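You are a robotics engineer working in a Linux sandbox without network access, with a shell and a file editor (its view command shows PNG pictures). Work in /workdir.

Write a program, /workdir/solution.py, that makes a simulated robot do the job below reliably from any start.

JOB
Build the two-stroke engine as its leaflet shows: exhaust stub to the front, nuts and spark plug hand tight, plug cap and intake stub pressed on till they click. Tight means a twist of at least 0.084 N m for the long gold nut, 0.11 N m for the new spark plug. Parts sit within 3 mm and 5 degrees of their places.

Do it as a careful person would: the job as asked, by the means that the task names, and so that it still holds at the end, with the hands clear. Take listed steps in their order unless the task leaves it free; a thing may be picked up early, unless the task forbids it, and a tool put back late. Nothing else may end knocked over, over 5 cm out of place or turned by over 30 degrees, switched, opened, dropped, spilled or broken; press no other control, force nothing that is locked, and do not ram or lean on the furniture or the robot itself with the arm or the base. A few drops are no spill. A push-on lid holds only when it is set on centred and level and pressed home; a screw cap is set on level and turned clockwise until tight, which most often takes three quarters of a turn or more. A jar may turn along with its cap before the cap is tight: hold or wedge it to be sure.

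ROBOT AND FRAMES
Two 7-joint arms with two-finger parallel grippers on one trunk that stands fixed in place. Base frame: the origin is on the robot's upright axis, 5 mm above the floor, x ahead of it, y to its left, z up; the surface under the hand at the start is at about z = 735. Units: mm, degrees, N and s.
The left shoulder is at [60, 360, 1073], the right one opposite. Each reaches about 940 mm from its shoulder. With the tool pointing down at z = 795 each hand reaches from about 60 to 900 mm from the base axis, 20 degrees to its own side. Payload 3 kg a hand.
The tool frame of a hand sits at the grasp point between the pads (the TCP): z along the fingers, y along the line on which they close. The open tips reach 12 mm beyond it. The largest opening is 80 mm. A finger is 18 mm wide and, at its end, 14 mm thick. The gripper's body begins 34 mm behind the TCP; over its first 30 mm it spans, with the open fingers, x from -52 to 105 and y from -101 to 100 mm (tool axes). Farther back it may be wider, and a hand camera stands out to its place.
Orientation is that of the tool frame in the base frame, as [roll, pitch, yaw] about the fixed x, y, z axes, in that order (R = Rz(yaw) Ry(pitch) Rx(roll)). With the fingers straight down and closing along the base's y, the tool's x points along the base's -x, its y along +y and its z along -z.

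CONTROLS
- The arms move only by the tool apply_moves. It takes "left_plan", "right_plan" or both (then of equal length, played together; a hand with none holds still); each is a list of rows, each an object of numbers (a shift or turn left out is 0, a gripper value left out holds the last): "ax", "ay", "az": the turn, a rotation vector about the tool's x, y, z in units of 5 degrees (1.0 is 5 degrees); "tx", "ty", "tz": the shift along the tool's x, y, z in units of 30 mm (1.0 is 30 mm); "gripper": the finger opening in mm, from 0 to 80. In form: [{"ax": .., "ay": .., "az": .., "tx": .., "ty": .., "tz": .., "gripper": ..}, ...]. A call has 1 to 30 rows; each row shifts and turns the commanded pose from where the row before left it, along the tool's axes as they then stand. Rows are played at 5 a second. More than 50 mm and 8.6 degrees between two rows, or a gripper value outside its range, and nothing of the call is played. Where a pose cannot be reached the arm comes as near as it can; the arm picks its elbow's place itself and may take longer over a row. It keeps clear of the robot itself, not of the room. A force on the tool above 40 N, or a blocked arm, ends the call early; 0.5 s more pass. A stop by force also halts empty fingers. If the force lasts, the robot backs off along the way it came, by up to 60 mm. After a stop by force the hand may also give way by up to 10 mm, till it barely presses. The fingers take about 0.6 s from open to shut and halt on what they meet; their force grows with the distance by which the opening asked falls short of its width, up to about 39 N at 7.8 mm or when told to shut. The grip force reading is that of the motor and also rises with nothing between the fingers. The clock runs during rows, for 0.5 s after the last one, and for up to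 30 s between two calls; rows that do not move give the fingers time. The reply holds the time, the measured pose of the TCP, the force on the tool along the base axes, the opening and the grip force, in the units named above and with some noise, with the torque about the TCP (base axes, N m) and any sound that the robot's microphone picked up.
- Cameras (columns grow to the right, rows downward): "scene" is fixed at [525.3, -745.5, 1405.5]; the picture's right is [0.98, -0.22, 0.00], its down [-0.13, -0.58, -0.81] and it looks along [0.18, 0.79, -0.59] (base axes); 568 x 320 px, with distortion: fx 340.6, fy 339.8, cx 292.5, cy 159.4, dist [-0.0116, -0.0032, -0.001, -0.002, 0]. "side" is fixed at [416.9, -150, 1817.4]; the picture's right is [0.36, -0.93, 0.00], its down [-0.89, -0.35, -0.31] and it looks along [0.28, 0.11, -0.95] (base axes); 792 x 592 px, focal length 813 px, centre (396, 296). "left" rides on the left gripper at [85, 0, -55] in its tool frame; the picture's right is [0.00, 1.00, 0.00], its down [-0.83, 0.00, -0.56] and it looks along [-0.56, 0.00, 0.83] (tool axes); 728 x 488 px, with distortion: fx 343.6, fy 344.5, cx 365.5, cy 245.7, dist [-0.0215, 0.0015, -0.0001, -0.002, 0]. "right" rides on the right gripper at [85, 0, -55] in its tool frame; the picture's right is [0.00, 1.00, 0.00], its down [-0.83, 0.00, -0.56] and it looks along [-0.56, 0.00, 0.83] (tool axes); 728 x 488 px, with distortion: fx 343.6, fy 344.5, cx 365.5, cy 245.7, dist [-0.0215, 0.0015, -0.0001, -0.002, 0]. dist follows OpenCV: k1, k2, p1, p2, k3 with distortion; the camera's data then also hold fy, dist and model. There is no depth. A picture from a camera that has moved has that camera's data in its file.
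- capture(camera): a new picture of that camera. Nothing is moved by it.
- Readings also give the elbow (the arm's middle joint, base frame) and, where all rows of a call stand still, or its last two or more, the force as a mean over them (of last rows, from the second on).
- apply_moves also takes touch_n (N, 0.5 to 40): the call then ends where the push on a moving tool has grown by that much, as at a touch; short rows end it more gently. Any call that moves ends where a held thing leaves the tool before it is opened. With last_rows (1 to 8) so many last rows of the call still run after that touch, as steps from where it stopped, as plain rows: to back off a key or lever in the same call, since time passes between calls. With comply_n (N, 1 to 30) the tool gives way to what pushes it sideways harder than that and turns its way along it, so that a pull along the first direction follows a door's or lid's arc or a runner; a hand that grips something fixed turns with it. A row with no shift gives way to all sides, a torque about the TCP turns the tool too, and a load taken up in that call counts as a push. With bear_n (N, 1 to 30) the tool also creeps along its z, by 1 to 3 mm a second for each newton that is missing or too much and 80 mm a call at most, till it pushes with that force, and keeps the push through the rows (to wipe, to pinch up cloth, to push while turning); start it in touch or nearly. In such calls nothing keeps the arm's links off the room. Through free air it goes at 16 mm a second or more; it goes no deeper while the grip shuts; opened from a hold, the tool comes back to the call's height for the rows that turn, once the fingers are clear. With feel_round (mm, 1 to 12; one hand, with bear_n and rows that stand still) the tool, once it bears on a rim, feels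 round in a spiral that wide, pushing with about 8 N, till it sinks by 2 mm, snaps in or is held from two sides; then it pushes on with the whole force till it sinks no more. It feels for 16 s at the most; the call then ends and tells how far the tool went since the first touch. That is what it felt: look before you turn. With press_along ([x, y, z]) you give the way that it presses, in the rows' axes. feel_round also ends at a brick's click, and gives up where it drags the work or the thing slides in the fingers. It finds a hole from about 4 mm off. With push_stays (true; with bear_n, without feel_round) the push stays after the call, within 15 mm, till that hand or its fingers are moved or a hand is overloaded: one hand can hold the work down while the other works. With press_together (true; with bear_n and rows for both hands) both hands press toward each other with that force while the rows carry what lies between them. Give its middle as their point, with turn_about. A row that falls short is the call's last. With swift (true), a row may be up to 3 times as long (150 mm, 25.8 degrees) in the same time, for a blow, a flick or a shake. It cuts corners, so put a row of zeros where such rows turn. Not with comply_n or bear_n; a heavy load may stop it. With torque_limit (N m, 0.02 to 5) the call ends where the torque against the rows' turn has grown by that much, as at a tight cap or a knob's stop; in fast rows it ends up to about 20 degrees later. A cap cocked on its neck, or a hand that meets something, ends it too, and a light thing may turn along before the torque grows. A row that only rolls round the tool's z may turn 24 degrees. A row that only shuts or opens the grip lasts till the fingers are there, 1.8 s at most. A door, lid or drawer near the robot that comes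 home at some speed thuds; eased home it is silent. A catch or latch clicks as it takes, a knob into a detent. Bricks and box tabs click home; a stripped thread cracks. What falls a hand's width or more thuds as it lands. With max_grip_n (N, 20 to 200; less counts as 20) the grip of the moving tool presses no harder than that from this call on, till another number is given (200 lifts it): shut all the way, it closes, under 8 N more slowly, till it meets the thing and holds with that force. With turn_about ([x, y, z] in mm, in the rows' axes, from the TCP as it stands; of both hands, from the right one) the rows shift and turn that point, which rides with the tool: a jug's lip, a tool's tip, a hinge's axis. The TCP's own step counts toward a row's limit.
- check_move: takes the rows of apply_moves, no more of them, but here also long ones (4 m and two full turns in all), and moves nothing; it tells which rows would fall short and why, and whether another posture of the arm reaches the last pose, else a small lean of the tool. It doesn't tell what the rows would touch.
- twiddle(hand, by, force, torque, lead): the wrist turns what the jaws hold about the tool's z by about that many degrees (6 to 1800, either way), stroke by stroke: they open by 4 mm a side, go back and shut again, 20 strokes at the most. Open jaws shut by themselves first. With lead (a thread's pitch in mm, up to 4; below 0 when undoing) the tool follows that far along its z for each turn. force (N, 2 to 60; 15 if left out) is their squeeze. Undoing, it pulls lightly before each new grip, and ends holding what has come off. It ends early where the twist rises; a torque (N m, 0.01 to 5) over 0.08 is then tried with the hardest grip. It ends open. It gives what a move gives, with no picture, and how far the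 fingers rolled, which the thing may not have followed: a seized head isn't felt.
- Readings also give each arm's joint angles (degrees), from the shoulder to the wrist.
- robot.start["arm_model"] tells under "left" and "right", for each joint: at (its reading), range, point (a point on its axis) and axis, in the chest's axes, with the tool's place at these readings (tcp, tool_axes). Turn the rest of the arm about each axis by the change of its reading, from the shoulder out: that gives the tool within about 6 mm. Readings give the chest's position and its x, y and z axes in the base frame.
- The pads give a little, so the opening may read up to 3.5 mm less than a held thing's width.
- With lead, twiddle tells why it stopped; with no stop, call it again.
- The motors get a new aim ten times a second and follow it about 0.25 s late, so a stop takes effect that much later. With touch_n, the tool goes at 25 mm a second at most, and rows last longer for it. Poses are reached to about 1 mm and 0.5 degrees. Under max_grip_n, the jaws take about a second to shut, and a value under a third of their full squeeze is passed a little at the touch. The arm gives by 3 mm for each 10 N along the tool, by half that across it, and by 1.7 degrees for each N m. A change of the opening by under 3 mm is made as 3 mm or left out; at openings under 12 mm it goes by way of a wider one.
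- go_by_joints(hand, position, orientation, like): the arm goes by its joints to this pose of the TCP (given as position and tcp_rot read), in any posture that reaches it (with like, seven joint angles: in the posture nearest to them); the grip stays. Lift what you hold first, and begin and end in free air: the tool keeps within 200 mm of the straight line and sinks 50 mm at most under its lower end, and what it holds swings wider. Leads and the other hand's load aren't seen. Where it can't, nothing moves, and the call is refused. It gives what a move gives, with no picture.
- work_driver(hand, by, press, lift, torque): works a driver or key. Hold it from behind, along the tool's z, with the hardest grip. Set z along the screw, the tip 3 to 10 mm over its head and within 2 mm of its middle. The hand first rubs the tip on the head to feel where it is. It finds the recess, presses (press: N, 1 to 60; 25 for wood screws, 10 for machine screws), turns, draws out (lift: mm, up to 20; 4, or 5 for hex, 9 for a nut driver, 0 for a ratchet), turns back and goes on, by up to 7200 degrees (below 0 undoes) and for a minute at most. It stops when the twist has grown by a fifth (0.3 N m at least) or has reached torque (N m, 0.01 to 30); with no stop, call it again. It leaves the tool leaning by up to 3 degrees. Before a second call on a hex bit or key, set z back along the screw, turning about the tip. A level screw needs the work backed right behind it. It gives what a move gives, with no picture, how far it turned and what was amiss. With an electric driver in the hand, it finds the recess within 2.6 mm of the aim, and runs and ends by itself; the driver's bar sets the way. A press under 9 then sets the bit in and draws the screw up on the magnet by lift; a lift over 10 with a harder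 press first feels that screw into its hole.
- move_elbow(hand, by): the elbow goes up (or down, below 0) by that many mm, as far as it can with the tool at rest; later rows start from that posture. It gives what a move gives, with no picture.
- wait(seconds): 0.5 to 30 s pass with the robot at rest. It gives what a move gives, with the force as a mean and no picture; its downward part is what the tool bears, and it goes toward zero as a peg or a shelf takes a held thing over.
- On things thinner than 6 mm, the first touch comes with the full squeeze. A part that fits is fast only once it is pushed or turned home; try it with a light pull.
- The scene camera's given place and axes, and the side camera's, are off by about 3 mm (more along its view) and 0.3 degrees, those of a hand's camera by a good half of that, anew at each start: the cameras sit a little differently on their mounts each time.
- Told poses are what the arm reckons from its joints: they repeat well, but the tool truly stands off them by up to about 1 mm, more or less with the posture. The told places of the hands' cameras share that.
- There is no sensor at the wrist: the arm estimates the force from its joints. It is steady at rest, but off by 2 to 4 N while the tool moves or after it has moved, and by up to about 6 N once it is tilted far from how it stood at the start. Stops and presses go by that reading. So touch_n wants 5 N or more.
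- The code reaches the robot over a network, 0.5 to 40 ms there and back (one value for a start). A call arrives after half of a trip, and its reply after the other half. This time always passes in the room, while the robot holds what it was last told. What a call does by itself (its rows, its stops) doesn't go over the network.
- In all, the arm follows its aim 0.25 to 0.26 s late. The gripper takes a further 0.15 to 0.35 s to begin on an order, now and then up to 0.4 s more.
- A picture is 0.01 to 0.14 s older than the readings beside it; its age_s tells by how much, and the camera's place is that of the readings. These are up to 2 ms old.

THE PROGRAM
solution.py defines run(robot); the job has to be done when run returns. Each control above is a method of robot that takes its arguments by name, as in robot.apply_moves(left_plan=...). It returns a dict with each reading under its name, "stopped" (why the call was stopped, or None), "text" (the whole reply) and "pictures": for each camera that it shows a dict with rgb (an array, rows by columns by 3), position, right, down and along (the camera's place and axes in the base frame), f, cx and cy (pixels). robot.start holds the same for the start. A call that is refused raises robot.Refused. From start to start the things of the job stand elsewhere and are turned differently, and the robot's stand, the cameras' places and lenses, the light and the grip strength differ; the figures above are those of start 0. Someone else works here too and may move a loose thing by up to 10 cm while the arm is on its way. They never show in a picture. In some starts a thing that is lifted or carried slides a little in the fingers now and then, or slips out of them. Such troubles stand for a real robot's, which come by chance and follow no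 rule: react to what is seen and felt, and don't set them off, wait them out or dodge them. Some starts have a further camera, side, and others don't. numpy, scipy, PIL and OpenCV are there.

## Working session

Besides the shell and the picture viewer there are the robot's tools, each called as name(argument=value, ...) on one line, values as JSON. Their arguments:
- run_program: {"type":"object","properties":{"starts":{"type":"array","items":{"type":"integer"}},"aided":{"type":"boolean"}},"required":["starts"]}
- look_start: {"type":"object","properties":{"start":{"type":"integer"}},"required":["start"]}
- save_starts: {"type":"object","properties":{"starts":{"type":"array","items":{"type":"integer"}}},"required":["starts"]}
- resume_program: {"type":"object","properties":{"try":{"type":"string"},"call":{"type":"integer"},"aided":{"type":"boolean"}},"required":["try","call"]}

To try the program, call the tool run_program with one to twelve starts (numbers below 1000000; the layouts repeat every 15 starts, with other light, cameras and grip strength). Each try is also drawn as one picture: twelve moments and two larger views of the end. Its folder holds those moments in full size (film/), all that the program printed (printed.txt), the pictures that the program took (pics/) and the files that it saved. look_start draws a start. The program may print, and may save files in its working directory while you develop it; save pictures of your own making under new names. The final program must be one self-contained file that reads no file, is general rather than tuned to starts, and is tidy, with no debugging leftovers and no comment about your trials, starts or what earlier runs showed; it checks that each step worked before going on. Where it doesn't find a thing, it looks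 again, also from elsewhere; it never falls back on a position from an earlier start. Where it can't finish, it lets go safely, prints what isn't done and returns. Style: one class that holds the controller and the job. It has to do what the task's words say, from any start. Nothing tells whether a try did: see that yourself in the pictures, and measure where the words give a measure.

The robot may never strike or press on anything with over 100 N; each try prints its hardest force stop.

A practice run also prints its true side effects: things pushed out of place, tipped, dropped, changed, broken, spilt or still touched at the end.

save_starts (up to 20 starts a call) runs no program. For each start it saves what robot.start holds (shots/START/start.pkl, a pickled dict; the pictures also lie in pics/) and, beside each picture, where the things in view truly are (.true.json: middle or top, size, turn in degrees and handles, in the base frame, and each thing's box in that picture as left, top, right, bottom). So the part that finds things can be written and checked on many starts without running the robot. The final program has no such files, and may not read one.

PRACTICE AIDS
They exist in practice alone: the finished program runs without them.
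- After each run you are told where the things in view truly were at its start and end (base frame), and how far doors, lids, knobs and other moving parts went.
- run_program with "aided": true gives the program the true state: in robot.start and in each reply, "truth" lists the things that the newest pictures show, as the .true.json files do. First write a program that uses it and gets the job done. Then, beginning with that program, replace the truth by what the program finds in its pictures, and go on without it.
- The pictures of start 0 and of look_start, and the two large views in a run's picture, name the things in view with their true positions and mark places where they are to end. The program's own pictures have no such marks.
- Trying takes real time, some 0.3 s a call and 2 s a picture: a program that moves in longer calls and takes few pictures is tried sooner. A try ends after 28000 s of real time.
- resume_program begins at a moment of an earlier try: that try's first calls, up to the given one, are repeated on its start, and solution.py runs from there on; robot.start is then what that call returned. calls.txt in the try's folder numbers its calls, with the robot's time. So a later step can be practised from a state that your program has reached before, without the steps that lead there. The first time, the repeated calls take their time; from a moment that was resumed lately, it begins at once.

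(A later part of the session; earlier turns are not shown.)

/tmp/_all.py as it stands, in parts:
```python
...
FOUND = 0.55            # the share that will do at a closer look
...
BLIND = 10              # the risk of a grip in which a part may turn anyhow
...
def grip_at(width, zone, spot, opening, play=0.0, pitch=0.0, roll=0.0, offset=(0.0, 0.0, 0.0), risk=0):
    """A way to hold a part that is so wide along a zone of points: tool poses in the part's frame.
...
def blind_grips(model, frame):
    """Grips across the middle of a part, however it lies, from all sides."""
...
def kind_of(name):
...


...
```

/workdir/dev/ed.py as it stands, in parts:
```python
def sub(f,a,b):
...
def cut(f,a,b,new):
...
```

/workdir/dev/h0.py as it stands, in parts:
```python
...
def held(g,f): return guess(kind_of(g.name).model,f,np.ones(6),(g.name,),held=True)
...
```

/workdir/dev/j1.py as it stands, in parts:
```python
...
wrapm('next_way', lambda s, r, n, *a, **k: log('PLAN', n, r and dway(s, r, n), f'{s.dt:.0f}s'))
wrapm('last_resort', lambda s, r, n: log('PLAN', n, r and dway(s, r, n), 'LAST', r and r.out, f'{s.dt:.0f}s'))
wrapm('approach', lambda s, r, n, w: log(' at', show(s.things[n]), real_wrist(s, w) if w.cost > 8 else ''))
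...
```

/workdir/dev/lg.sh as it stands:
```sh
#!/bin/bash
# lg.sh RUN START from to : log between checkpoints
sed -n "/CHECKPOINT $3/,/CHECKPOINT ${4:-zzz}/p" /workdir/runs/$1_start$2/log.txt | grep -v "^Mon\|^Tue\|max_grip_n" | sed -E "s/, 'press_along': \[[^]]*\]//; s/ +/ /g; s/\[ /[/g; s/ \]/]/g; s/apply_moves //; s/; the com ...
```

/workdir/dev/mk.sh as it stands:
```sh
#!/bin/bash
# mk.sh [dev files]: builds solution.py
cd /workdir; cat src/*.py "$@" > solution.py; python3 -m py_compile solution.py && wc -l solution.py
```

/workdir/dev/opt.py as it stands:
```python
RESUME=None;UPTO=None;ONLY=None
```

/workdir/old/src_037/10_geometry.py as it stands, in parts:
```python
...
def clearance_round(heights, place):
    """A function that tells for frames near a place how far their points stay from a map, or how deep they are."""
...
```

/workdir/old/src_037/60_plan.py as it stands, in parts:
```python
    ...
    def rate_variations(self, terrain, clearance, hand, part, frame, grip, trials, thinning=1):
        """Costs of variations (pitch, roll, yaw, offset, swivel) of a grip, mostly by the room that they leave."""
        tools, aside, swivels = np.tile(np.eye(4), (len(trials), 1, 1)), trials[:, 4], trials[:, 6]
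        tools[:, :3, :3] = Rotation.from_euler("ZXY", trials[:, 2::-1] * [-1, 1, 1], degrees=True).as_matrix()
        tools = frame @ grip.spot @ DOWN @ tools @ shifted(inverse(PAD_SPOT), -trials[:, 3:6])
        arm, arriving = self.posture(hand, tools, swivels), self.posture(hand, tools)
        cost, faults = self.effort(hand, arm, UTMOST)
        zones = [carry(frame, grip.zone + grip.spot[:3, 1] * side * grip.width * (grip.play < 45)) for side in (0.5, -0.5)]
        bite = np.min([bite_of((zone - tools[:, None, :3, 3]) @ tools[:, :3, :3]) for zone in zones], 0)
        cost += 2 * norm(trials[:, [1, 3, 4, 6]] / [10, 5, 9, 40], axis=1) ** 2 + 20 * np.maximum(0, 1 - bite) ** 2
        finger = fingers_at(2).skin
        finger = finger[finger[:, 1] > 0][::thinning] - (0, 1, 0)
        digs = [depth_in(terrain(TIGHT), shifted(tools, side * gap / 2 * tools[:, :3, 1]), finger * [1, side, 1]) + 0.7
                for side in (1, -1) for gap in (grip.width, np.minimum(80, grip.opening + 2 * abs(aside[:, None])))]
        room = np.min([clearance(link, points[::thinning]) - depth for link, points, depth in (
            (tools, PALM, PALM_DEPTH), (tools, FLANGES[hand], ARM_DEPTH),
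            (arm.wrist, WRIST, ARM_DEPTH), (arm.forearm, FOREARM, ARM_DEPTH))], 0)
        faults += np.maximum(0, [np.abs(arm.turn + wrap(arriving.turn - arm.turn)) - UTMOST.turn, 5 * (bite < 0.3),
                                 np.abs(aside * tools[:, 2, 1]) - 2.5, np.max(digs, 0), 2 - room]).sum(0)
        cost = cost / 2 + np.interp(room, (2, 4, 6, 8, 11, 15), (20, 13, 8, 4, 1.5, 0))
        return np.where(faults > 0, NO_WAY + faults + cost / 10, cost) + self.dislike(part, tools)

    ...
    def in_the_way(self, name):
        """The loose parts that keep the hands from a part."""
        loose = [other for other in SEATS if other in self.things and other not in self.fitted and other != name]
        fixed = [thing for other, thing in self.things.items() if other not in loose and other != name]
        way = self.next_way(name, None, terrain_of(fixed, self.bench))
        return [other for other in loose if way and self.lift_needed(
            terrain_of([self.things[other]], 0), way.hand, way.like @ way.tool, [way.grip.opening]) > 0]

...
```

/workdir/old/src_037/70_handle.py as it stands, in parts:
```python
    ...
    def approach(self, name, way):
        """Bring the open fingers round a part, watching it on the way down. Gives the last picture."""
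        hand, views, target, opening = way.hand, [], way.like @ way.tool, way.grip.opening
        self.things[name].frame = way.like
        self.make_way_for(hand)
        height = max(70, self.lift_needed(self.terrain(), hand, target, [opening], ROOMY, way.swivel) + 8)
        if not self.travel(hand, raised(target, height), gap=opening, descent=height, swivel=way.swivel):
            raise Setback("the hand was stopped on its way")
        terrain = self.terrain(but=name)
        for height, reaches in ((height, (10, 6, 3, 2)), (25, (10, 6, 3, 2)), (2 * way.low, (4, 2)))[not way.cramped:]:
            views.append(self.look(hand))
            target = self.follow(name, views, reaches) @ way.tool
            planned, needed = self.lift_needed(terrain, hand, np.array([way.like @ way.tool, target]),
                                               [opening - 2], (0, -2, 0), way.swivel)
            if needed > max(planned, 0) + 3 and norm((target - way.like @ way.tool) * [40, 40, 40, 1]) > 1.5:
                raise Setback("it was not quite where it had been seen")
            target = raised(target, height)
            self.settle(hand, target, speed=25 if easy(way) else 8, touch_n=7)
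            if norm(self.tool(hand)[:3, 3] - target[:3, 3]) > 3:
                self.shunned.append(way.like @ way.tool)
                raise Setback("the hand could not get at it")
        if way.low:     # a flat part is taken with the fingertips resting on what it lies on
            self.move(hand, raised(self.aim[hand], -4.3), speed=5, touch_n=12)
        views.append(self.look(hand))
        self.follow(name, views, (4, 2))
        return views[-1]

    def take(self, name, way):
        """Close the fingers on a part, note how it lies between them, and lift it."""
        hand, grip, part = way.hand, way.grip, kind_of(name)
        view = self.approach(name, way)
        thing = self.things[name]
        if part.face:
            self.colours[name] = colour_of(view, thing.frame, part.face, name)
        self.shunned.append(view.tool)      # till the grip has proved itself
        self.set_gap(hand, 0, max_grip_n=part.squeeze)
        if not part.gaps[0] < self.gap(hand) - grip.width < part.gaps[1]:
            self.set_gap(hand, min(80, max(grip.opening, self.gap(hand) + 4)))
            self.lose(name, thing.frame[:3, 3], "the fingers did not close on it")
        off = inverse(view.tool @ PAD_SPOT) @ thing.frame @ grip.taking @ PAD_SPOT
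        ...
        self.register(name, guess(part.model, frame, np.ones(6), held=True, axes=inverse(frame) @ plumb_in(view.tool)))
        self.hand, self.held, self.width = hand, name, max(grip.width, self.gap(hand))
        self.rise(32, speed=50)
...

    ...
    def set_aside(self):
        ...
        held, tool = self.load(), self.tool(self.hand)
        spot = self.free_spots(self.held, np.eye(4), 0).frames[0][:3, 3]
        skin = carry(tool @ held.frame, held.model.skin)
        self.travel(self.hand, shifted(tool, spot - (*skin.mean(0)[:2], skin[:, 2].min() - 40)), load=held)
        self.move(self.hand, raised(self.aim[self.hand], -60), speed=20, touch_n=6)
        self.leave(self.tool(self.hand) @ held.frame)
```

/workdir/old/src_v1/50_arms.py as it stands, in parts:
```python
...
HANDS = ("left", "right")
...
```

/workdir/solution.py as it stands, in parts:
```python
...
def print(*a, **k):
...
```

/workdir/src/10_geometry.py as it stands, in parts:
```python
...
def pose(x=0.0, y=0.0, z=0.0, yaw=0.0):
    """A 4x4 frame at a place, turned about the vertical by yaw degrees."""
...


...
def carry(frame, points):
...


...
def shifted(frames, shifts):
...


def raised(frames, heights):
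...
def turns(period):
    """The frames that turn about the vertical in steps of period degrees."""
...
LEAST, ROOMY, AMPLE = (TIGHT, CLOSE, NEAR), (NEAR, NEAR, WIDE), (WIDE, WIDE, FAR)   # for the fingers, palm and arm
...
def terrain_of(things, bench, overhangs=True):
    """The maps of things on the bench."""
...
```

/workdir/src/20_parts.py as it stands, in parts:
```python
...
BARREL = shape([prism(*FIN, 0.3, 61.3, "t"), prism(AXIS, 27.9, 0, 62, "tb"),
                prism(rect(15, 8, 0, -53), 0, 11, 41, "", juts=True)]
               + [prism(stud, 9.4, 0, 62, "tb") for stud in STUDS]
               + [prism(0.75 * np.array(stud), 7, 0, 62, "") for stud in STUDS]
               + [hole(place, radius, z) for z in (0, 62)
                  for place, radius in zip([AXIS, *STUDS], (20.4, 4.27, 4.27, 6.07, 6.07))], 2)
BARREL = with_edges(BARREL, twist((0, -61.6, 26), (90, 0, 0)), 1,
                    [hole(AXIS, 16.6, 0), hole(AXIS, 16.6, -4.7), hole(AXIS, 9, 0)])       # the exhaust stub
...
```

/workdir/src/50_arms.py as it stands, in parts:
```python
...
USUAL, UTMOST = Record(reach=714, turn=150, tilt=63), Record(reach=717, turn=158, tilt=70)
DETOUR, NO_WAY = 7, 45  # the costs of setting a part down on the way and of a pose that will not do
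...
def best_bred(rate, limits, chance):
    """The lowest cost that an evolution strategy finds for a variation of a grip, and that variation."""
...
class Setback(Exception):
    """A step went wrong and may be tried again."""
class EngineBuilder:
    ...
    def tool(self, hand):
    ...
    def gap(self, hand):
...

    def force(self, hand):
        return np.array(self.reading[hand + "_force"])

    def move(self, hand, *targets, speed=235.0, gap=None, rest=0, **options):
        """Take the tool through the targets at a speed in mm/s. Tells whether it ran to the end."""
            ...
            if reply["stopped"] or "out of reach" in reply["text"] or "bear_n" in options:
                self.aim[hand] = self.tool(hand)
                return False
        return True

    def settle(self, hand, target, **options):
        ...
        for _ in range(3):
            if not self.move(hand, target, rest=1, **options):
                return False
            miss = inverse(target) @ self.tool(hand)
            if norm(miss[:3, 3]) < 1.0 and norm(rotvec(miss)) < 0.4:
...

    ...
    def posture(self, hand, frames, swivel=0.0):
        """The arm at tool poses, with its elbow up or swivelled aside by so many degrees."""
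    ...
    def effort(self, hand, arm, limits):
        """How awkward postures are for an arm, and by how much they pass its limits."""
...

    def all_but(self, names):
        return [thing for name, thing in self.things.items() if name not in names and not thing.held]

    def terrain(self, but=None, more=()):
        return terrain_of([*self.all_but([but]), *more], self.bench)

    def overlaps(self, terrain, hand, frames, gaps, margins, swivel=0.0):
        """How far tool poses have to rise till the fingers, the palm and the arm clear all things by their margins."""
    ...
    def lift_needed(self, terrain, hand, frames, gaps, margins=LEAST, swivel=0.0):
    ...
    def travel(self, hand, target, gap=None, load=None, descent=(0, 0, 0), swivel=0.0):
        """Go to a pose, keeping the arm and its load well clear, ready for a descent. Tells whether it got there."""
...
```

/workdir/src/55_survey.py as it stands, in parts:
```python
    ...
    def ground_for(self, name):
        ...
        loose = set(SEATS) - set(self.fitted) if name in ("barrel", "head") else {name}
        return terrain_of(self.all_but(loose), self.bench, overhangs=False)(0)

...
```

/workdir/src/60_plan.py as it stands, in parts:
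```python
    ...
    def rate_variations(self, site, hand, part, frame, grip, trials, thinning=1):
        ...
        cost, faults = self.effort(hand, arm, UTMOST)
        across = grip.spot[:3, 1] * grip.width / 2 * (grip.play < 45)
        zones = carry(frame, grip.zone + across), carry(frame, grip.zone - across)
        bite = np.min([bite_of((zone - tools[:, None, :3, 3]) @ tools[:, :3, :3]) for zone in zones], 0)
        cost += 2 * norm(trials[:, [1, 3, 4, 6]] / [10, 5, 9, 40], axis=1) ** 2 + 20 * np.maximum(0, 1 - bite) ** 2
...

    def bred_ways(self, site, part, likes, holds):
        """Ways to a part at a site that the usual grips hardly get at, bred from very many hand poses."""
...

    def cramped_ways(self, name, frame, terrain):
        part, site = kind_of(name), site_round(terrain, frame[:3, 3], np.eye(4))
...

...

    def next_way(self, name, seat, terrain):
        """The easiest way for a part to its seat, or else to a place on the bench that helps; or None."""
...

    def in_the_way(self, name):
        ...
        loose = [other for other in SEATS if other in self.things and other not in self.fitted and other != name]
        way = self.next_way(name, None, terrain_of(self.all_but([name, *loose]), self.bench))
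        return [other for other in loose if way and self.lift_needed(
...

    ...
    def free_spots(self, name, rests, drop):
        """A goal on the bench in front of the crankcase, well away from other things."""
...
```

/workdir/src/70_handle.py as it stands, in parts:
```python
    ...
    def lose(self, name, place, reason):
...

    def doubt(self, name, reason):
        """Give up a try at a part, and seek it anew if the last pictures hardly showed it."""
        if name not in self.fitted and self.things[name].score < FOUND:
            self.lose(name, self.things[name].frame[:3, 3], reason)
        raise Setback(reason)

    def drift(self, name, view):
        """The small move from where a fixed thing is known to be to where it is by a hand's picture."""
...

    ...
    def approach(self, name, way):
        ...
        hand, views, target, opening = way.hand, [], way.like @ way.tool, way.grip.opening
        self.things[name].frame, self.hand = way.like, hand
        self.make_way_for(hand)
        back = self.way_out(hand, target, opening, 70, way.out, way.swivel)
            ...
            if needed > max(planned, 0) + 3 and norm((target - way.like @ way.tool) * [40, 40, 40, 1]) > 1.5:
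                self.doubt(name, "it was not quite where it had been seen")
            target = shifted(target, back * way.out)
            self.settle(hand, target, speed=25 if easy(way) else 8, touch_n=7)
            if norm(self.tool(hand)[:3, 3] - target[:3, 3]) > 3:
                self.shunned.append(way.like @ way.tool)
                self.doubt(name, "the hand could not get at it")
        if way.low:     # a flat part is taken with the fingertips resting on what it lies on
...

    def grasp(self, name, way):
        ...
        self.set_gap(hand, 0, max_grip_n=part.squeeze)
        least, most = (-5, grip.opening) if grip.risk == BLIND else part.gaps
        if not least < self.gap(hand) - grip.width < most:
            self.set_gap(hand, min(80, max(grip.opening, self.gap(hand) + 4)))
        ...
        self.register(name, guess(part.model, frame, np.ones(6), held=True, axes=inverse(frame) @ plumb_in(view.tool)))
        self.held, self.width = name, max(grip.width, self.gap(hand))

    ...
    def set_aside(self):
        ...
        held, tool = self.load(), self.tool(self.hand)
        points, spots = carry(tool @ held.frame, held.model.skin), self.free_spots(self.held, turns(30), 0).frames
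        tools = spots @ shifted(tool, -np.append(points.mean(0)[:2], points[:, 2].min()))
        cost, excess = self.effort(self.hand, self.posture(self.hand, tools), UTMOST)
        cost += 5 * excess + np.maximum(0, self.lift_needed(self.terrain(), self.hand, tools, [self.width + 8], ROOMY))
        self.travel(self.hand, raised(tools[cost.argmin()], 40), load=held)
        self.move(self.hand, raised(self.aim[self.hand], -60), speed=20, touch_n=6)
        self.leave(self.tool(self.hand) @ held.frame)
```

```bash
cd /workdir; cp -r src old/src_slant; cp old/src_037/{10_geometry,20_parts,50_arms,60_plan,70_handle}.py src/; cat > /tmp/e.py <<'E'
exec(open('dev/ed.py').read())
G,P,S,L,H,J,A='src/10_geometry.py','src/20_parts.py','src/55_survey.py','src/60_plan.py','src/70_handle.py','src/80_job.py','src/50_arms.py'
sub(S,", overhangs=False","")
sub(A,'''    def terrain(self, but=None, more=()):
        standing = [thing for name, thing in self.things.items() if name != but and not thing.held]
        return terrain_of([*standing, *more], self.bench)
''','''    def all_but(self, names):
        return [thing for name, thing in self.things.items() if name not in names and not thing.held]

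    def terrain(self, but=None, more=()):
        return terrain_of([*self.all_but([but]), *more], self.bench)
''')
sub(L,'''        zones = [carry(frame, grip.zone + grip.spot[:3, 1] * side * grip.width * (grip.play < 45)) for side in (0.5, -0.5)]
''','''        across = grip.spot[:3, 1] * grip.width / 2 * (grip.play < 45)
        zones = carry(frame, grip.zone + across), carry(frame, grip.zone - across)
''')
cut(L,'    def cramped_ways(','    def next_way(','''    def bred_ways(self, part, likes, holds, terrain):
        """Ways to a part that vary some grips to suit a tight place, bred from very many hand poses."""
        clearance = clearance_round(terrain(0), likes[0][:3, 3])
        for hand, like, grip in product(HANDS, likes, holds):
            limits = [18 if part.model is BARREL else 60 if like[2, 2] > 0.9 else 180,
                      25 if part.model.radius < 35 else 8, grip.play,
                      6, 33 if part.model.radius < 15 and grip.play > 45 else 2, 5, 80]
            if grip.risk == BLIND:
                limits = [70, 25, grip.play, 8, 41 - grip.opening / 2, 7, 85]
            rate = partial(self.rate_variations, terrain, clearance, hand, part, like, grip)
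            cost, (pitch, roll, yaw, *offset, swivel) = best_bred(rate, np.array(limits), self.chance)
            opening = min(80, grip.opening + 2 * abs(offset[1]))
            like, spot = (like @ pose(yaw=yaw), grip.spot) if grip.play > 45 else (like, grip.spot @ pose(yaw=yaw))
            varied = grip_at(grip.width, grip.zone, spot, opening, 0.0, pitch, roll, offset, grip.risk)
            if cost + 5 < NO_WAY:
                yield Record(cost=cost + 5 + grip.cost, hand=hand, grip=varied, like=like, cramped=True,
                             low=bool(part.face and like[2, 2] > 0.9), swivel=swivel, toll=0, tool=varied.taking)

    def cramped_ways(self, name, frame, terrain):
        """Ways to a part that the usual grips hardly get at."""
        part = kind_of(name)
        likes = frame @ part.half_turns
        likes = likes[likes[:, 2, 2] > likes[:, 2, 2].max() - 1]
        return list(self.bred_ways(part, likes, [grip for grip in part.grips if grip.plain], terrain))

    def last_resort(self, name):
        """A way to catch hold of a part anyhow, or None."""
        part, frame = kind_of(name), self.things[name].frame
        ways = self.bred_ways(part, [frame], blind_grips(part.model, frame), self.terrain(but=name))
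        return min(ways, key=cost_of, default=None)

''')
sub(L,'''        fixed = [thing for other, thing in self.things.items() if other not in loose and other != name]
        way = self.next_way(name, None, terrain_of(fixed, self.bench))''','''        way = self.next_way(name, None, terrain_of(self.all_but([name, *loose]), self.bench))''')
sub(H,'''        self.things[name].frame = way.like
''','''        self.things[name].frame, self.hand = way.like, hand
''')
sub(H,'''raise Setback("it was not quite where it had been seen")''','''self.doubt(name, "it was not quite where it had been seen")''')
sub(H,'''raise Setback("the hand could not get at it")''','''self.doubt(name, "the hand could not get at it")''')
sub(H,'''    def drift(self,''','''    def doubt(self, name, reason):
        """Give up a try at a part, and seek it anew if the last pictures hardly showed it."""
        if name not in self.fitted and self.things[name].score < FOUND:
            self.lose(name, self.things[name].frame[:3, 3], reason)
        raise Setback(reason)

    def drift(self,''')
sub(H,'''        if not part.gaps[0] < self.gap(hand) - grip.width < part.gaps[1]:''','''        least, most = (-5, grip.opening) if grip.risk == BLIND else part.gaps
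        if not least < self.gap(hand) - grip.width < most:''')
sub(H,"self.hand, self.held, self.width = hand, name, max(","self.held, self.width = name, max(")
sub(H,'''        spot = self.free_spots(self.held, np.eye(4), 0).frames[0][:3, 3]
        skin = carry(tool @ held.frame, held.model.skin)
        self.travel(self.hand, shifted(tool, spot - (*skin.mean(0)[:2], skin[:, 2].min() - 40)), load=held)
''','''        points, spots = carry(tool @ held.frame, held.model.skin), self.free_spots(self.held, turns(30), 0).frames
        tools = spots @ shifted(tool, -np.append(points.mean(0)[:2], points[:, 2].min()))
        cost, excess = self.effort(self.hand, self.posture(self.hand, tools), UTMOST)
        cost += 5 * excess + np.maximum(0, self.lift_needed(self.terrain(), self.hand, tools, [self.width + 8], ROOMY))
        self.travel(self.hand, raised(tools[cost.argmin()], 40), load=held)
''')
sub('dev/j1.py',"'LAST', r and r.out,","'LAST',")
E
python3 /tmp/e.py
for s in 210 213 215; do echo "== $s"; grep -n "PRINT\|stopped" runs/037_start$s/log.txt | grep -v "changed by as much\|TOUCH" | cut -c1-220; done
```

```text
== 210
13:PRINT The reed valve: the hand could not get at it.
190:  #534 twiddle left {'by': 979.6003526591553, 'lead': 1.0, 'torque': 0.14} p[694.9, 74.7, 936.5] F[-1.2, -0.3, 1.2] gap 22.0/0.0 fingers rolled: 135.0 | strokes: 3 | stopped: the twist at the wrist rose to the torque
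191:  #535 twiddle left {'by': 90, 'lead': 1.0, 'torque': 0.2} p[695.1, 74.8, 936.5] F[-0.5, -0.3, 0.7] gap 22.0/0.2 fingers rolled: 2.0 | strokes: 2 | stopped: the twist at the wrist rose to the torque asked for
210:  #574 twiddle right {'by': 1357.2274654868093, 'lead': 1.0, 'torque': 0.14} p[648.5, 10.5, 938.2] F[-1.2, -2.8, -2.5] gap 22.0/0.1 fingers rolled: 64.0 | strokes: 3 | stopped: the twist at the wrist rose to the torq
211:  #575 twiddle right {'by': 90, 'lead': 1.0, 'torque': 0.2} p[648.5, 10.5, 938.2] F[-1.1, -0.5, -3.1] gap 22.0/0.1 fingers rolled: 2.0 | strokes: 2 | stopped: the twist at the wrist rose to the torque asked for
227:  #617 twiddle left {'by': 1800, 'lead': 1.0, 'torque': 0.14} p[703.5, 19.2, 937.7] F[-0.8, -0.5, 0.9] gap 22.0/0.1 fingers rolled: 1032.0 | strokes: 8 | stopped: the twist at the wrist rose to the torque asked for
228:  #618 twiddle left {'by': 90, 'lead': 1.0, 'torque': 0.2} p[703.7, 19.3, 937.5] F[-0.8, -0.2, -0.2] gap 22.0/0.0 fingers rolled: 2.0 | strokes: 2 | stopped: the twist at the wrist rose to the torque asked for
247:  #656 twiddle right {'by': 1221.4160476633301, 'lead': 1.0, 'torque': 0.14} p[639.4, 65.7, 940.1] F[-4.0, 0.5, -3.8] gap 21.6/0.1 fingers rolled: 64.0 | strokes: 3 | stopped: the twist at the wrist rose to the torqu
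248:  #657 twiddle right {'by': 90, 'lead': 1.0, 'torque': 0.2} p[639.3, 65.8, 940.2] F[-1.5, -3.9, -0.5] gap 21.6/0.0 fingers rolled: 2.0 | strokes: 2 | stopped: the twist at the wrist rose to the torque asked for
266:  #699 twiddle left {'by': 1214.004932096058, 'lead': 1.25, 'torque': 0.14} p[672.1, 42.3, 953.2] F[0.1, -0.5, 0.6] gap 19.1/0.0 fingers rolled: 312.0 | strokes: 5 | stopped: the twist at the wrist rose to the torque
290:PRINT The reed valve: it was no longer at its place.
339:PRINT fitted 18
== 213
28:PRINT The copper head gasket: it had to be put aside.
221:  #563 twiddle right {'by': 1289.176445428067, 'lead': 1.0, 'torque': 0.14} p[695.5, -1.8, 951.8] F[-0.5, -0.8, -1.3] gap 21.9/0.1 fingers rolled: 235.0 | strokes: 4 | stopped: the twist at the wrist rose to the torq
222:  #564 twiddle right {'by': 90, 'lead': 1.0, 'torque': 0.2} p[695.5, -1.7, 951.8] F[-1.1, -0.3, -1.7] gap 21.9/0.1 fingers rolled: 2.0 | strokes: 2 | stopped: the twist at the wrist rose to the torque asked for
241:  #605 twiddle left {'by': 1439.3616528033058, 'lead': 1.0, 'torque': 0.14} p[633.0, -49.8, 954.4] F[-1.6, 0.7, -1.9] gap 21.6/0.1 fingers rolled: 135.0 | strokes: 3 | stopped: the twist at the wrist rose to the torq
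242:  #606 twiddle left {'by': 90, 'lead': 1.0, 'torque': 0.2} p[633.0, -49.9, 954.5] F[-0.4, -0.6, -0.6] gap 21.6/0.0 fingers rolled: 2.0 | strokes: 2 | stopped: the twist at the wrist rose to the torque asked for
264:  #649 twiddle right {'by': 1199.5967852606295, 'lead': 1.0, 'torque': 0.14} p[687.6, -57.8, 951.8] F[0.1, -0.5, -2.2] gap 21.9/0.0 fingers rolled: 261.0 | strokes: 4 | stopped: the twist at the wrist rose to the tor
265:  #650 twiddle right {'by': 90, 'lead': 1.0, 'torque': 0.2} p[687.5, -57.6, 951.7] F[-0.8, -0.8, -1.9] gap 21.9/0.0 fingers rolled: 2.0 | strokes: 2 | stopped: the twist at the wrist rose to the torque asked for
282:  #689 twiddle left {'by': 1395.6633967578423, 'lead': 1.0, 'torque': 0.14} p[639.9, 5.7, 951.5] F[-1.0, -0.1, -2.7] gap 21.9/0.1 fingers rolled: 135.0 | strokes: 3 | stopped: the twist at the wrist rose to the torqu
283:  #690 twiddle left {'by': 90, 'lead': 1.0, 'torque': 0.2} p[639.9, 5.7, 951.5] F[-2.0, -0.6, -1.0] gap 21.9/0.0 fingers rolled: 2.0 | strokes: 2 | stopped: the twist at the wrist rose to the torque asked for
302:  #728 twiddle right {'by': 1212.4133414378894, 'lead': 1.25, 'torque': 0.14} p[664.8, -26.8, 967.2] F[-0.9, -1.4, 0.6] gap 19.1/0.0 fingers rolled: 415.0 | strokes: 6 | stopped: the twist at the wrist rose to the to
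344:  #815 apply_moves right {'bear_n': 9, 'press_along': [0.40194777665596026, 0.0047943762205100715, 0.9156500416632913], 'feel_round': 3} p[653.0, -108.9, 856.6] F[-0.3, -2.0, 0.9] gap 25.3/34.1 the right tool went si
349:PRINT fitted 18
== 215
34:  #116 apply_moves left {'max_grip_n': 200} p[819.7, 153.2, 768.6] F[-1.0, 0.2, 2.5] gap 9.7/31.5 stopped in row 1 (left hand): the force on the tool passed its limit at 40 N (the readings are from after the stop); th
62:  #198 apply_moves left {} p[597.1, 357.8, 842.7] F[-0.2, 1.6, 1.5] gap 0.0/23.9 stopped in row 13 (left hand): the held thing left the tool; the commanded pose is now the measured one
64:PRINT The cylinder barrel: it slipped out of the fingers.
96:  #277 apply_moves left {} p[523.6, 258.6, 943.4] F[-1.2, -0.3, 2.4] gap 0.0/20.5 heard: thud | stopped in row 8 (left hand): the held thing left the tool; the commanded pose is now the measured one
98:PRINT The head: it slipped out of the fingers.
172:  #467 twiddle left {'by': 1279.7094039672688, 'lead': 1.0, 'torque': 0.14} p[684.3, 217.1, 951.4] F[-1.6, 2.0, 0.5] gap 21.6/0.0 fingers rolled: 135.0 | strokes: 3 | stopped: the twist at the wrist rose to the torqu
193:  #504 twiddle left {'by': 1434.1732740204648, 'lead': 1.0, 'torque': 0.14} p[632.2, 158.1, 952.6] F[-0.2, 0.6, 2.8] gap 21.6/0.0 fingers rolled: 133.0 | strokes: 3 | stopped: the twist at the wrist rose to the torqu
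211:  #541 twiddle left {'by': 1190.6634519493505, 'lead': 1.0, 'torque': 0.14} p[688.2, 161.7, 952.0] F[-0.5, 0.7, 0.6] gap 21.6/0.1 fingers rolled: 135.0 | strokes: 3 | stopped: the twist at the wrist rose to the torqu
231:  #583 twiddle left {'by': 1800, 'lead': 1.0, 'torque': 0.14} p[628.7, 213.7, 952.0] F[-1.2, 0.9, 0.6] gap 21.6/0.1 fingers rolled: 1033.0 | strokes: 8 | stopped: the twist at the wrist rose to the torque asked for
232:  #584 twiddle left {'by': 90, 'lead': 1.0, 'torque': 0.2} p[628.7, 213.7, 951.8] F[-0.2, -0.6, 2.0] gap 21.6/0.1 fingers rolled: 63.0 | strokes: 4 | stopped: the twist at the wrist rose to the torque asked for
248:  #617 twiddle left {'by': 1154.9629901063063, 'lead': 1.25, 'torque': 0.14} p[658.4, 186.6, 964.3] F[-1.0, 1.2, -1.1] gap 19.1/0.2 fingers rolled: 323.0 | strokes: 4 | stopped: the twist at the wrist rose to the tor
302:PRINT fitted 18
```

```bash
cd /workdir; W=230 dev/lg.sh 037 215 "nut 3" "plug"; echo; sed -n 24,36p runs/037_start215/log.txt | cut -c1-330; echo; sed -n 5,16p runs/037_start210/log.txt | cut -c1-250; echo;  sed -n 8,30p runs/037_start213/log.txt | cut -c1-200
```

```text
CHECKPOINT nut 3 call 507 clock 1031.7
PLAN nut 3 left c0 det0 tilt 0 grip 0 w13 yaw 124 turn 32 span 647 open 25 0s
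 at [590.62 -139.17 761.55] yaw -86.54 tilt 0.01 score 0.94 n 445 
 hold #520 [0.67 -0.35 -17.02] r[0.05 -0.19 -29.97] 0.99/85 firm 12.6
 hold #525 [0.66 -0.36 -17.03] r[0.05 -0.2 -29.98] 0.92/85 firm 12.6
 hold #529 [0.65 -0.33 -17.05] r[0.06 -0.21 -30.] 0.93/85 firm 12.6
 line_up ([28.41 28.62 191.67] r[0. 0. 29.91], drop 0.0)
 #530 left {touch_n: 6} p[688.0, 161.4, 956.4] F[-0.7, 1.3, 3.8] gap 12.6/30.9 row 6: TOUCH
 lower True 2.5 [-0.13 -0.49 0.24] r[0.3 -0.31 0.21]
 guide #534 h -0.4 [28.1 27.85 191.94] r[-0.32 0.27 30.1] 0.93/150
 guide #537 h -0.3 [28.25 27.85 191.99] r[-0.21 0.17 29.82] 0.91/150
 #539 twiddle left {by: 1800, lead: 1.0, torque: 0.14} p[687.8, 161.3, 953.2] F[-1.7, -0.6, 1.4] gap 22.0/0.1 fingers rolled: 1110.0 | strokes: 7
 #540 twiddle left {by: 1800, lead: 1.0, torque: 0.14} p[688.5, 162.2, 952.1] F[-0.9, 0.1, 2.4] gap 21.6/0.1 fingers rolled: 900.0 | strokes: 6
 #541 twiddle left {by: 1190.6634519493505, lead: 1.0, torque: 0.14} p[688.2, 161.7, 952.0] F[-0.5, 0.7, 0.6] gap 21.6/0.1 fingers rolled: 135.0 | strokes: 3 | stopped: the twist at the wrist rose to the torque asked for
 #542 twiddle left {by: 90, lead: 1.0, torque: 0.2} p[688.1, 161.7, 952.2] F[-0.7, 1.3, 0.2] gap 21.2/0.1 fingers rolled: 90.0 | strokes: 3
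 guide #544 h -6.1 [28.08 28.4 186.23] r[-0.11 -0.27 39.51] 0.85/168
CHECKPOINT nut 4 call 544 clock 1234.9
PLAN nut 4 left c0 det0 tilt 12 grip 12 w13 yaw 120 turn 27 span 646 open 25 0s
 #545 joints left [-6. 27. 28. 98. -14. 60. -199.] [-0. 0. 1. 0. -0. 0. 0.]
 #546 joints left [6. 25. 14. 98. -7. 59. -203.] [-1. 0. 1. -0. -1. 0. 0.]
 #547 joints left [18. 24. -0. 98. 0. 59. -207.] [-2. -0. 2. 0. -1. -0. 1.]
 at [593.52 -189.14 761.42] yaw -86.37 tilt 0.01 score 0.94 n 466 
 hold #560 [-2.89 -0.36 -17.48] r[-3.2 11.78 -29.89] 0.92/92 LOOSE 12.6
 hold #565 [-2.89 -0.35 -17.48] r[-3.2 11.78 -29.86] 0.98/92 firm 12.6
 hold #572 [-2.89 -0.35 -17.48] r[-3.19 11.78 -29.84] 0.97/92 firm 12.6
 line_up ([-28.29 -28.08 192.44] r[0. 0. 30.01], drop 0.0)
 #573 left {touch_n: 6} p[627.8, 214.1, 957.3] F[-0.8, 1.1, 1.7] gap 12.6/31.2 row 6: TOUCH
 lower True 2.5 [0.22 -0.5 -0.3] r[0.2 -0.04 -0.]
 guide #577 h -0.0 [-28.35 -28.4 192.26] r[-0. 0.15 29.86] 0.92/154
 guide #580 h 0.4 [-28.33 -28.54 192.66] r[-0.06 0.08 29.75] 0.92/150
 #582 twiddle left {by: 1800, lead: 1.0, torque: 0.14} p[628.6, 213.8, 953.9] F[1.0, 0.0, 1.7] gap 21.6/0.1 fingers rolled: 1080.0 | strokes: 7
 #583 twiddle left {by: 1800, lead: 1.0, torque: 0.14} p[628.7, 213.7, 952.0] F[-1.2, 0.9, 0.6] gap 21.6/0.1 fingers rolled: 1033.0 | strokes: 8 | stopped: the twist at the wrist rose to the torque asked for
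 #584 twiddle left {by: 90, lead: 1.0, torque: 0.2} p[628.7, 213.7, 951.8] F[-0.2, -0.6, 2.0] gap 21.6/0.1 fingers rolled: 63.0 | strokes: 4 | stopped: the twist at the wrist rose to the torque asked for
 guide #586 h -6.4 [-28.16 -28.37 185.9] r[-0.04 -0.17 37.74] 0.90/150
CHECKPOINT plug call 586 clock 1446.9

  #95 apply_moves right {'max_grip_n': 200} p[689.4, 157.7, 857.1] F[0.2, -0.9, 1.4] gap 9.4/30.9 
  #97 apply_moves right {'bear_n': 12, 'press_along': [0.8090169943749476, -1.1102230246251565e-16, 0.5877852522924734]} p[690.3, 158.1, 855.6] F[-2.2, -1.1, 12.5] gap 9.4/31.0 
 worked []
CHECKPOINT dowel 2 call 100 clock 183.4
Mon Jan  4 15:45:28 2027
PLAN dowel 2 left c15 det0 tilt 17 grip 12 w10.5 yaw -153 turn 77 span 711 open 20 CRAMPED swivel 0 1s
  #104 joints left [-13. -34.  -9. 134.  -5.  80.  -5.] [ 0. -0. -0.  0. -0. -0.  0.]
  #105 joints left [-25. -33.  -0. 134.  -0.  80. -10.] [-1. -0.  1.  0.  0.  0. -0.]
  #107 joints left [12. 61. -1. 51. 18. 70. 34.] [-0. -0. -0.  0.  0. -0. -0.]
 at [819.11 151.93 747.26] yaw 30.00 tilt 0.00 score 0.88 n 420 turn err 0.1
  #116 apply_moves left {'max_grip_n': 200} p[819.7, 153.2, 768.6] F[-1.0, 0.2, 2.5] gap 9.7/31.5 stopped in row 1 (left hand): the force on the tool passed its limit at 40 N (the readings are from after the stop); the commanded pose is now the measured one
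 hold #119 [  3.36  -0.47 -20.46] r[  0.09 -11.62   0.02] 0.82/53 LOOSE 9.7
 hold #124 [  3.54  -0.31 -20.91] r[ -0.18 -11.67   0.13] 0.77/53 LOOSE 9.7

 spot #54 reed [803.62  36.9  735.26] yaw 120.32 tilt 0.01 score 0.90 n 821
 spot #54 dowel 1 [782.03 155.08 735.28] yaw -0.00 tilt 0.00 score 0.72 n 415
 spot #54 dowel 2 [762.88 -50.33 735.22] yaw 0.00 tilt 0.00 score 0.71 n 393
CHECKPOINT survey call 54 clock 83.9
PLAN reed left c25 det1 tilt 28 grip 21 w42 yaw -149 turn 87 span 717 open 54 CRAMPED swivel -16 54s
  #56 joints right [ -9. -35. -13. 136.  -7.  78.  -3.] [-0.  0.  0.  0.  0.  0. -0.]
  #57 joints right [-25. -34.  -0. 136.   0.  78. -10.] [ 0. -0. -0.  0. -0.  0.  0.]
  #68 apply_moves left {'touch_n': 7} p[806.0, 37.9, 789.8] F[0.9, -0.8, 0.6] gap 54.0/0.2 stopped in row 7 (left hand): TOUCH
PRINT The reed valve: the hand could not get at it.
PLAN reed left c27 det1 tilt 37 grip 35 w50 yaw -129 turn 99 span 715 open 66 CRAMPED swivel -4 66s
  #71 joints left [15. 63.  2. 51. 38. 67. 56.] [-1.  0.  1.  0. -1. -0.  0.]
 at [804.45  36.46 735.26] yaw 120.06 tilt 0.03 score 0.91 n 676 turn err 0.3

 spot #55 dowel 2 [751.21 -29.93 749.59] yaw 0.00 tilt 0.00 score 0.79 n 394
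CHECKPOINT survey call 55 clock 86.4
PLAN copper left c25 det1 tilt 50 grip 50 w64 yaw -7 turn -112 span 692 open 77 CRAMPED swivel -14 42s
  #59 joints left [  -5.   55.   12.   75.  -38.    3. -153.] [-1.  0.  1. -0. -2.  0.  2.]
  #60 joints left [  -1.   54.    8.   76.  -25.    1. -163.] [-1.  0.  1. -0. -4.  0.  3.]
 at [921.85 260.45 765.34] yaw 82.23 tilt 0.02 score 0.88 n 1178 turn err 1.1
  #73 apply_moves left {'max_grip_n': 20} p[918.0, 261.4, 775.6] F[-1.7, 0.3, -1.0] gap 63.0/19.7 
 hold #76 [ 5.88  0.02 -9.96] r[ 39.21 -38.94 -84.13] 0.90/241 firm 63.0
 line_up None
  #78 joints left [   0.   43.    8.   77.  -12.   10. -173.] [-1.  0.  1.  0. -3.  0.  2.]
  #79 joints left [   7.   43.   -0.   78.    4.    9. -184.] [-3. -0.  3.  0. -6. -0.  4.]
  #82 joints left [ 110.   53.  -49.  134.   40.  -16. -147.] [-1. -1.  1. -0.  3. -0. -3.]
  #83 joints left [ 112.   54.  -54.  136.   23.  -15. -130.] [-1. -0.  1. -0.  3. -0. -3.]
  #84 joints left [ 114.   56.  -59.  137.    5.  -15. -113.] [-1. -1.  2. -0.  8. -0. -8.]
  #85 joints left [115.  58. -64. 137. -13. -15. -96.] [-1. -1.  3.  0. 10. -0. -9.]
  #86 joints left [116.  60. -68. 135. -32. -16. -78.] [-0. -1.  1.  1.  5.  0. -5.]
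  #87 joints left [116.  63. -72. 132. -49. -17. -61.] [ 0. -0.  0.  0.  2. -0. -2.]
  #88 joints left [116.  67. -76. 128. -65. -19. -43.] [-0. -1.  0.  0.  2.  0. -3.]
  #90 apply_moves left {'touch_n': 6} p[467.9, -59.2, 764.9] F[0.0, -0.5, -2.9] gap 63.0/20.3 stopped in row 11 (left hand): TOUCH
 LOSE #93 copper [468.1 -59.5 799.5] []
PRINT The copper head gasket: it had to be put aside.
CHECKPOINT search call 93 clock 192.6
  #95 joints left [116.  68. -76. 128. -66. -20. -41.] [-0. -1.  0.  1.  2.  1. -2.]
```

```bash
cd /workdir; echo "RESUME='/workdir/runs/034_start206/ck737.pkl';UPTO=None;ONLY=None" > dev/opt.py; dev/mk.sh dev/devmix.py dev/opt.py dev/j1.py; grep -c . runs/034_start206/calls.txt; sed -n 737p runs/034_start206/calls.txt
```

```text
2114 solution.py
756
737 1891.1 s capture
```

resume_program(try="034_start206", call=737)

```text
start 206: the program ran to its end; ended at 2107 s after 67 calls; force stops 0; side effects: none; picture: runs/038_start206/film.png
truly, at the start (base frame, mm): green base gasket middle [737.0, 140.0, 762.0], turned -102.0 degrees; copper head gasket middle [845.0, 117.0, 762.0], turned -102.0 degrees; finned cylinder barrel middle [509.0, -202.0, 776.0], turned -42.0 degrees; small finned head middle [796.0, -7.0, 758.0], turned 93.0 degrees; hollow dowel middle [827.0, -193.0, 753.0], turned -73.0 degrees; hollow dowel middle [712.0, -135.0, 761.0], turned 88.0 degrees; thick black washer middle [558.0, -369.0, 770.0], turned -100.0 degrees; thick black washer middle [550.0, -419.0, 770.0], turned -100.0 degrees; thick black washer middle [541.0, -468.0, 770.0], turned -100.0 degrees; thick black washer middle [532.0, -517.0, 770.0], turned -100.0 degrees; reed valve middle [772.0, -463.0, 762.0],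 turned -90.0 degrees; long gold nut middle [507.0, -360.0, 768.0], turned -100.0 degrees; long gold nut middle [499.0, -410.0, 768.0], turned -100.0 degrees; long gold nut middle [490.0, -459.0, 768.0], turned -100.0 degrees; long gold nut middle [481.0, -508.0, 768.0], turned -100.0 degrees; new spark plug middle [600.0, -478.0, 785.0], turned -100.0 degrees
truly, at the end (base frame, mm): green base gasket middle [680.0, -178.0, 838.0], turned -104.0 degrees; copper head gasket middle [680.0, -177.0, 902.0], turned -104.0 degrees; finned cylinder barrel middle [671.0, -176.0, 870.0], turned -104.0 degrees; small finned head middle [680.0, -177.0, 915.0], turned 76.0 degrees; hollow dowel middle [660.0, -144.0, 840.0], turned 1.0 degrees; hollow dowel middle [701.0, -212.0, 840.0], turned 173.0 degrees; thick black washer middle [714.0, -157.0, 930.0], turned -81.0 degrees; thick black washer middle [647.0, -197.0, 930.0], turned -86.0 degrees; thick black washer middle [701.0, -211.0, 930.0], turned -97.0 degrees; thick black washer middle [661.0, -143.0, 930.0], turned -60.0 degrees; reed valve middle [840.0, -177.0, 756.0], turned 40.0 degrees; long gold nut middle [714.0, -157.0, 940.0], turned -53.0 degrees; long gold nut middle [647.0, -198.0, 940.0], turned -70.0 degrees; long gold nut middle [701.0, -211.0, 940.0], turned -92.0 degrees; long gold nut middle [660.0, -144.0, 940.0], turned -74.0 degrees; new spark plug middle [680.0, -177.0, 949.0], turned -49.0 degrees
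The reed valve: the hand could not get at it.
The reed valve: the hand could not get at it.
The reed valve: no hand can get at it.
The reed valve: no hand can get at it.
The reed valve: no hand can get at it.
The reed valve: no hand can get at it.
The reed valve: no hand can get at it.
The reed valve: no hand can get at it.
The reed valve: no hand can get at it.
FAILED Setback('no hand can get at it')
fitted 16
```

```bash
cd /workdir; W=220 dev/lg.sh 038 206 "reed" | head -40
```

```text
CHECKPOINT reed call 737 clock 1891.1
 guide #738 h 4.8 [81.89 0.33 50.83] r[-0.63 -0.56 0.36] 0.32/191
 guide #745 h 5.1 [82. 0.06 51.11] r[0.52 -3.76 -0.89] 0.17/358
 LOSE #745 reed [660.54 -257.49 791.24] []
CHECKPOINT search call 745 clock 1898.3
 spot #760 reed [830.99 -166.4 748.29] yaw 39.29 tilt 56.50 score 0.96 n 472
 TRUE []
PLAN reed None 25s
PLAN reed None 24s
PLAN reed right c41 det9 tilt 35 grip 90 w10 yaw -40 turn 75 span 712 open 69 CRAMPED swivel -77 LAST 22s
 #763 joints right [31. 60. -20. 55. -20. 65. -107.] [-1. -0. 1. -0. -1. 0. 0.]
 #764 joints right [39. 63. -36. 55. -5. 64. -112.] [-1. -1. 2. 0. -2. 0. 1.]
 #765 joints right [45. 69. -51. 55. 12. 64. -119.] [-1. -1. 3. 0. -4. -0. 1.]
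 #766 joints right [50. 76. -65. 54. 28. 67. -124.] [-1. -2. 4. 0. -4. -1. 1.]
 #767 joints right [52. 83. -78. 53. 44. 71. -129.] [-1. -3. 5. 0. -5. -2. 1.]
 #772 right {touch_n: 7} p[842.0, -170.8, 796.0] F[-2.9, -0.7, -1.4] gap 70.0/0.1 the right wrist leant on something, up to 10 N
 #773 right {touch_n: 7} p[842.0, -170.8, 796.0] F[-3.0, -0.7, -1.4] gap 70.0/0.1 the right wrist leant on something, up to 10 N
 #774 right {touch_n: 7} p[840.9, -171.5, 794.9] F[-2.5, -1.2, -1.3] gap 70.0/0.0 the right wrist leant on something, up to 11 N
 #775 right {touch_n: 7} p[842.5, -171.8, 795.5] F[-3.9, -0.8, -2.9] gap 70.0/0.0 the right wrist leant on something, up to 17 N
 #777 right {touch_n: 7} p[844.5, -168.2, 794.3] F[-2.7, -1.8, -3.1] gap 70.0/0.1 the right wrist leant on something, up to 44 N | row 10: the arm was blocked (hand on something outside)
PRINT The reed valve: the hand could not get at it.
PLAN reed None 26s
PLAN reed None 25s
PLAN reed right c46 det9 tilt 33 grip 88 w10 yaw -41 turn 76 span 712 open 71 CRAMPED swivel -78 LAST 24s
 #778 right {} p[845.1, -170.6, 924.5] F[-2.7, -2.0, -1.3] gap 70.0/0.0 the right wrist leant on something, up to 5 N
 #779 joints right [45. 69. -51. 55. 13. 63. -119.] [-1. -1. 3. -0. -4. 0. 2.]
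 #780 joints right [38. 63. -35. 55. -5. 62. -113.] [-1. -1. 2. -0. -3. 0. 1.]
 #781 joints right [30. 60. -17. 55. -23. 64. -106.] [0. 0. -0. -0. -0. 0. 0.]
 #782 joints right [21. 59. -0. 53. -39. 68. -101.] [0. -0. -1. 0. 1. -0. 0.]
 #784 joints right [29. 58. -16. 54. -21. 66. -107.] [-1. -0. 1. -0. -1. 0. 0.]
 #785 joints right [37. 61. -33. 55. -5. 65. -113.] [1. 0. -1. -0. 2. -0. -1.]
 #786 joints right [44. 66. -49. 55. 13. 65. -119.] [-1. -1. 4. -0. -4. -0. 1.]
 #787 joints right [49. 74. -65. 54. 30. 68. -125.] [-1. -2. 4. 0. -5. -1. 2.]
 #788 joints right [51. 82. -79. 52. 47. 73. -130.] [-0. -3. 5. 1. -5. -2. 1.]
 #794 right {touch_n: 7} p[841.4, -170.7, 795.4] F[-2.7, -0.8, -2.1] gap 70.0/0.1 the right wrist leant on something, up to 8 N
 #795 right {touch_n: 7} p[841.1, -169.3, 795.7] F[-1.7, -1.7, -2.4] gap 70.0/0.0 the right wrist leant on something, up to 12 N
 #797 right {touch_n: 7} p[844.5, -164.6, 790.8] F[-3.0, -1.1, -2.2] gap 70.0/0.0 the right wrist leant on something, up to 44 N | row 13: the arm was blocked (hand on something outside)
PRINT The reed valve: the hand could not get at it.
PLAN reed None 26s
PLAN reed None 25s
```

```bash
cd /workdir; grep -c "leant" runs/03[1-7]*/log.txt | grep -v ":0"; grep -h "leant\|blocked" runs/03[1-7]*/log.txt | sed -E 's/ F\[[^]]*\]//; s/apply_moves//' | cut -c1-200 | head -30
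```

```text
runs/033_start5/log.txt:2
runs/033_start7/log.txt:8
  #149  left {'touch_n': 7} p[821.6, 144.4, 823.4] gap 26.3/0.0 the left wrist leant on something, up to 35 N | stopped in row 6 (left hand): the arm was blocked (hand on something outside); the comma
  #150  left {} p[821.3, 145.8, 892.3] gap 26.3/0.0 the left wrist leant on something, up to 7 N
  #91  left {'touch_n': 7} p[763.2, 125.6, 757.7] gap 20.8/0.1 the left wrist leant on something, up to 31 N
  #92  left {'touch_n': 7} p[763.8, 124.4, 757.4] gap 20.8/0.0 the left wrist leant on something, up to 46 N | stopped in row 3 (left hand): the arm was blocked (hand on something outside); the comman
  #93  left {} p[763.2, 125.4, 828.8] gap 20.8/0.1 the left wrist leant on something, up to 19 N
  #100  left {'touch_n': 7} p[762.7, 124.3, 757.7] gap 20.8/0.0 the left wrist leant on something, up to 28 N
  #101  left {'touch_n': 7} p[763.5, 124.5, 759.2] gap 20.8/0.2 the left wrist leant on something, up to 45 N | stopped in row 2 (left hand): the arm was blocked (hand on something outside); the comma
  #102  left {} p[763.4, 124.5, 845.8] gap 20.8/0.0 the left wrist leant on something, up to 6 N
  #112  left {'touch_n': 7} p[762.3, 125.7, 757.3] gap 20.8/0.0 the left wrist leant on something, up to 25 N | stopped in row 7 (left hand): the arm was blocked; the commanded pose is now the measure
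  #113  left {} p[761.9, 125.8, 828.3] gap 20.8/0.1 the left wrist leant on something, up to 4 N
```

```bash
cd /workdir; cat > /tmp/e.py <<'E'
exec(open('dev/ed.py').read())
G,P,S,L,H,J,A='src/10_geometry.py','src/20_parts.py','src/55_survey.py','src/60_plan.py','src/70_handle.py','src/80_job.py','src/50_arms.py'
sub(A,'''    def force(self, hand):
        return np.array(self.reading[hand + "_force"])
''','''    def arm_touches(self):
        return "leant on" in self.reading["text"]
''')
sub(A,'''            if not self.move(hand, target, rest=1, **options):
                return False
''','''            if not self.move(hand, target, rest=1, **options) or self.arm_touches():
                break
''')
sub(A,'''            self.aim[hand] = self.tool(hand)
        return True

    def set_gap''','''            self.aim[hand] = self.tool(hand)

    def set_gap''')
sub(H,"            if norm(self.tool(hand)[:3, 3] - target[:3, 3]) > 3:","            if norm(self.tool(hand)[:3, 3] - target[:3, 3]) > 3 or self.arm_touches():")
E
python3 /tmp/e.py; grep -n "self.force\|settle(" src/*.py; dev/mk.sh; awk 'length>120{print FILENAME":"FNR": "$0}' src/*.py; python3 - <<'E'
import re,ast
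s=open('/workdir/solution.py').read();t=ast.parse(s)
names=[n.name for n in ast.walk(t) if isinstance(n,(ast.FunctionDef,ast.ClassDef))]+[x.id for n in t.body if isinstance(n,ast.Assign) for g in n.targets for x in ast.walk(g) if isinstance(x,ast.Name)]+[a.asname or a.name for n in t.body if isinstance(n,(ast.Import,ast.ImportFrom)) for a in n.names]
print([n for n in names if len(re.findall(r'\b'+n+r'\b',s))<2])
E
python3 -m pyflakes solution.py 2>&1 | head
```

```text
src/50_arms.py:121:    def settle(self, hand, target, **options):
src/70_handle.py:52:            self.settle(hand, target, speed=25 if easy(way) else 8, touch_n=7)
src/70_handle.py:129:        self.settle(self.hand, raised(target, 2), speed=40)
src/80_job.py:111:        self.settle(way.hand, shifted(way.like @ way.tool, (seen.frame - frame)[:3, 3]), touch_n=7)
2028 solution.py
src/55_survey.py:20:             frames = frames[np.isfinite(self.strain(hand, frames)) & (frames[:, 2, 3] > self.bench + min(distance - 100, 90))]
src/60_plan.py:126:                          if np.isfinite(self.best_setting(terrain, way.hand, goal, way.grip.frame, way.grip.width).cost)]
['tilt_of', 'run', '__init__']
python3.13: No module named pyflakes
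```

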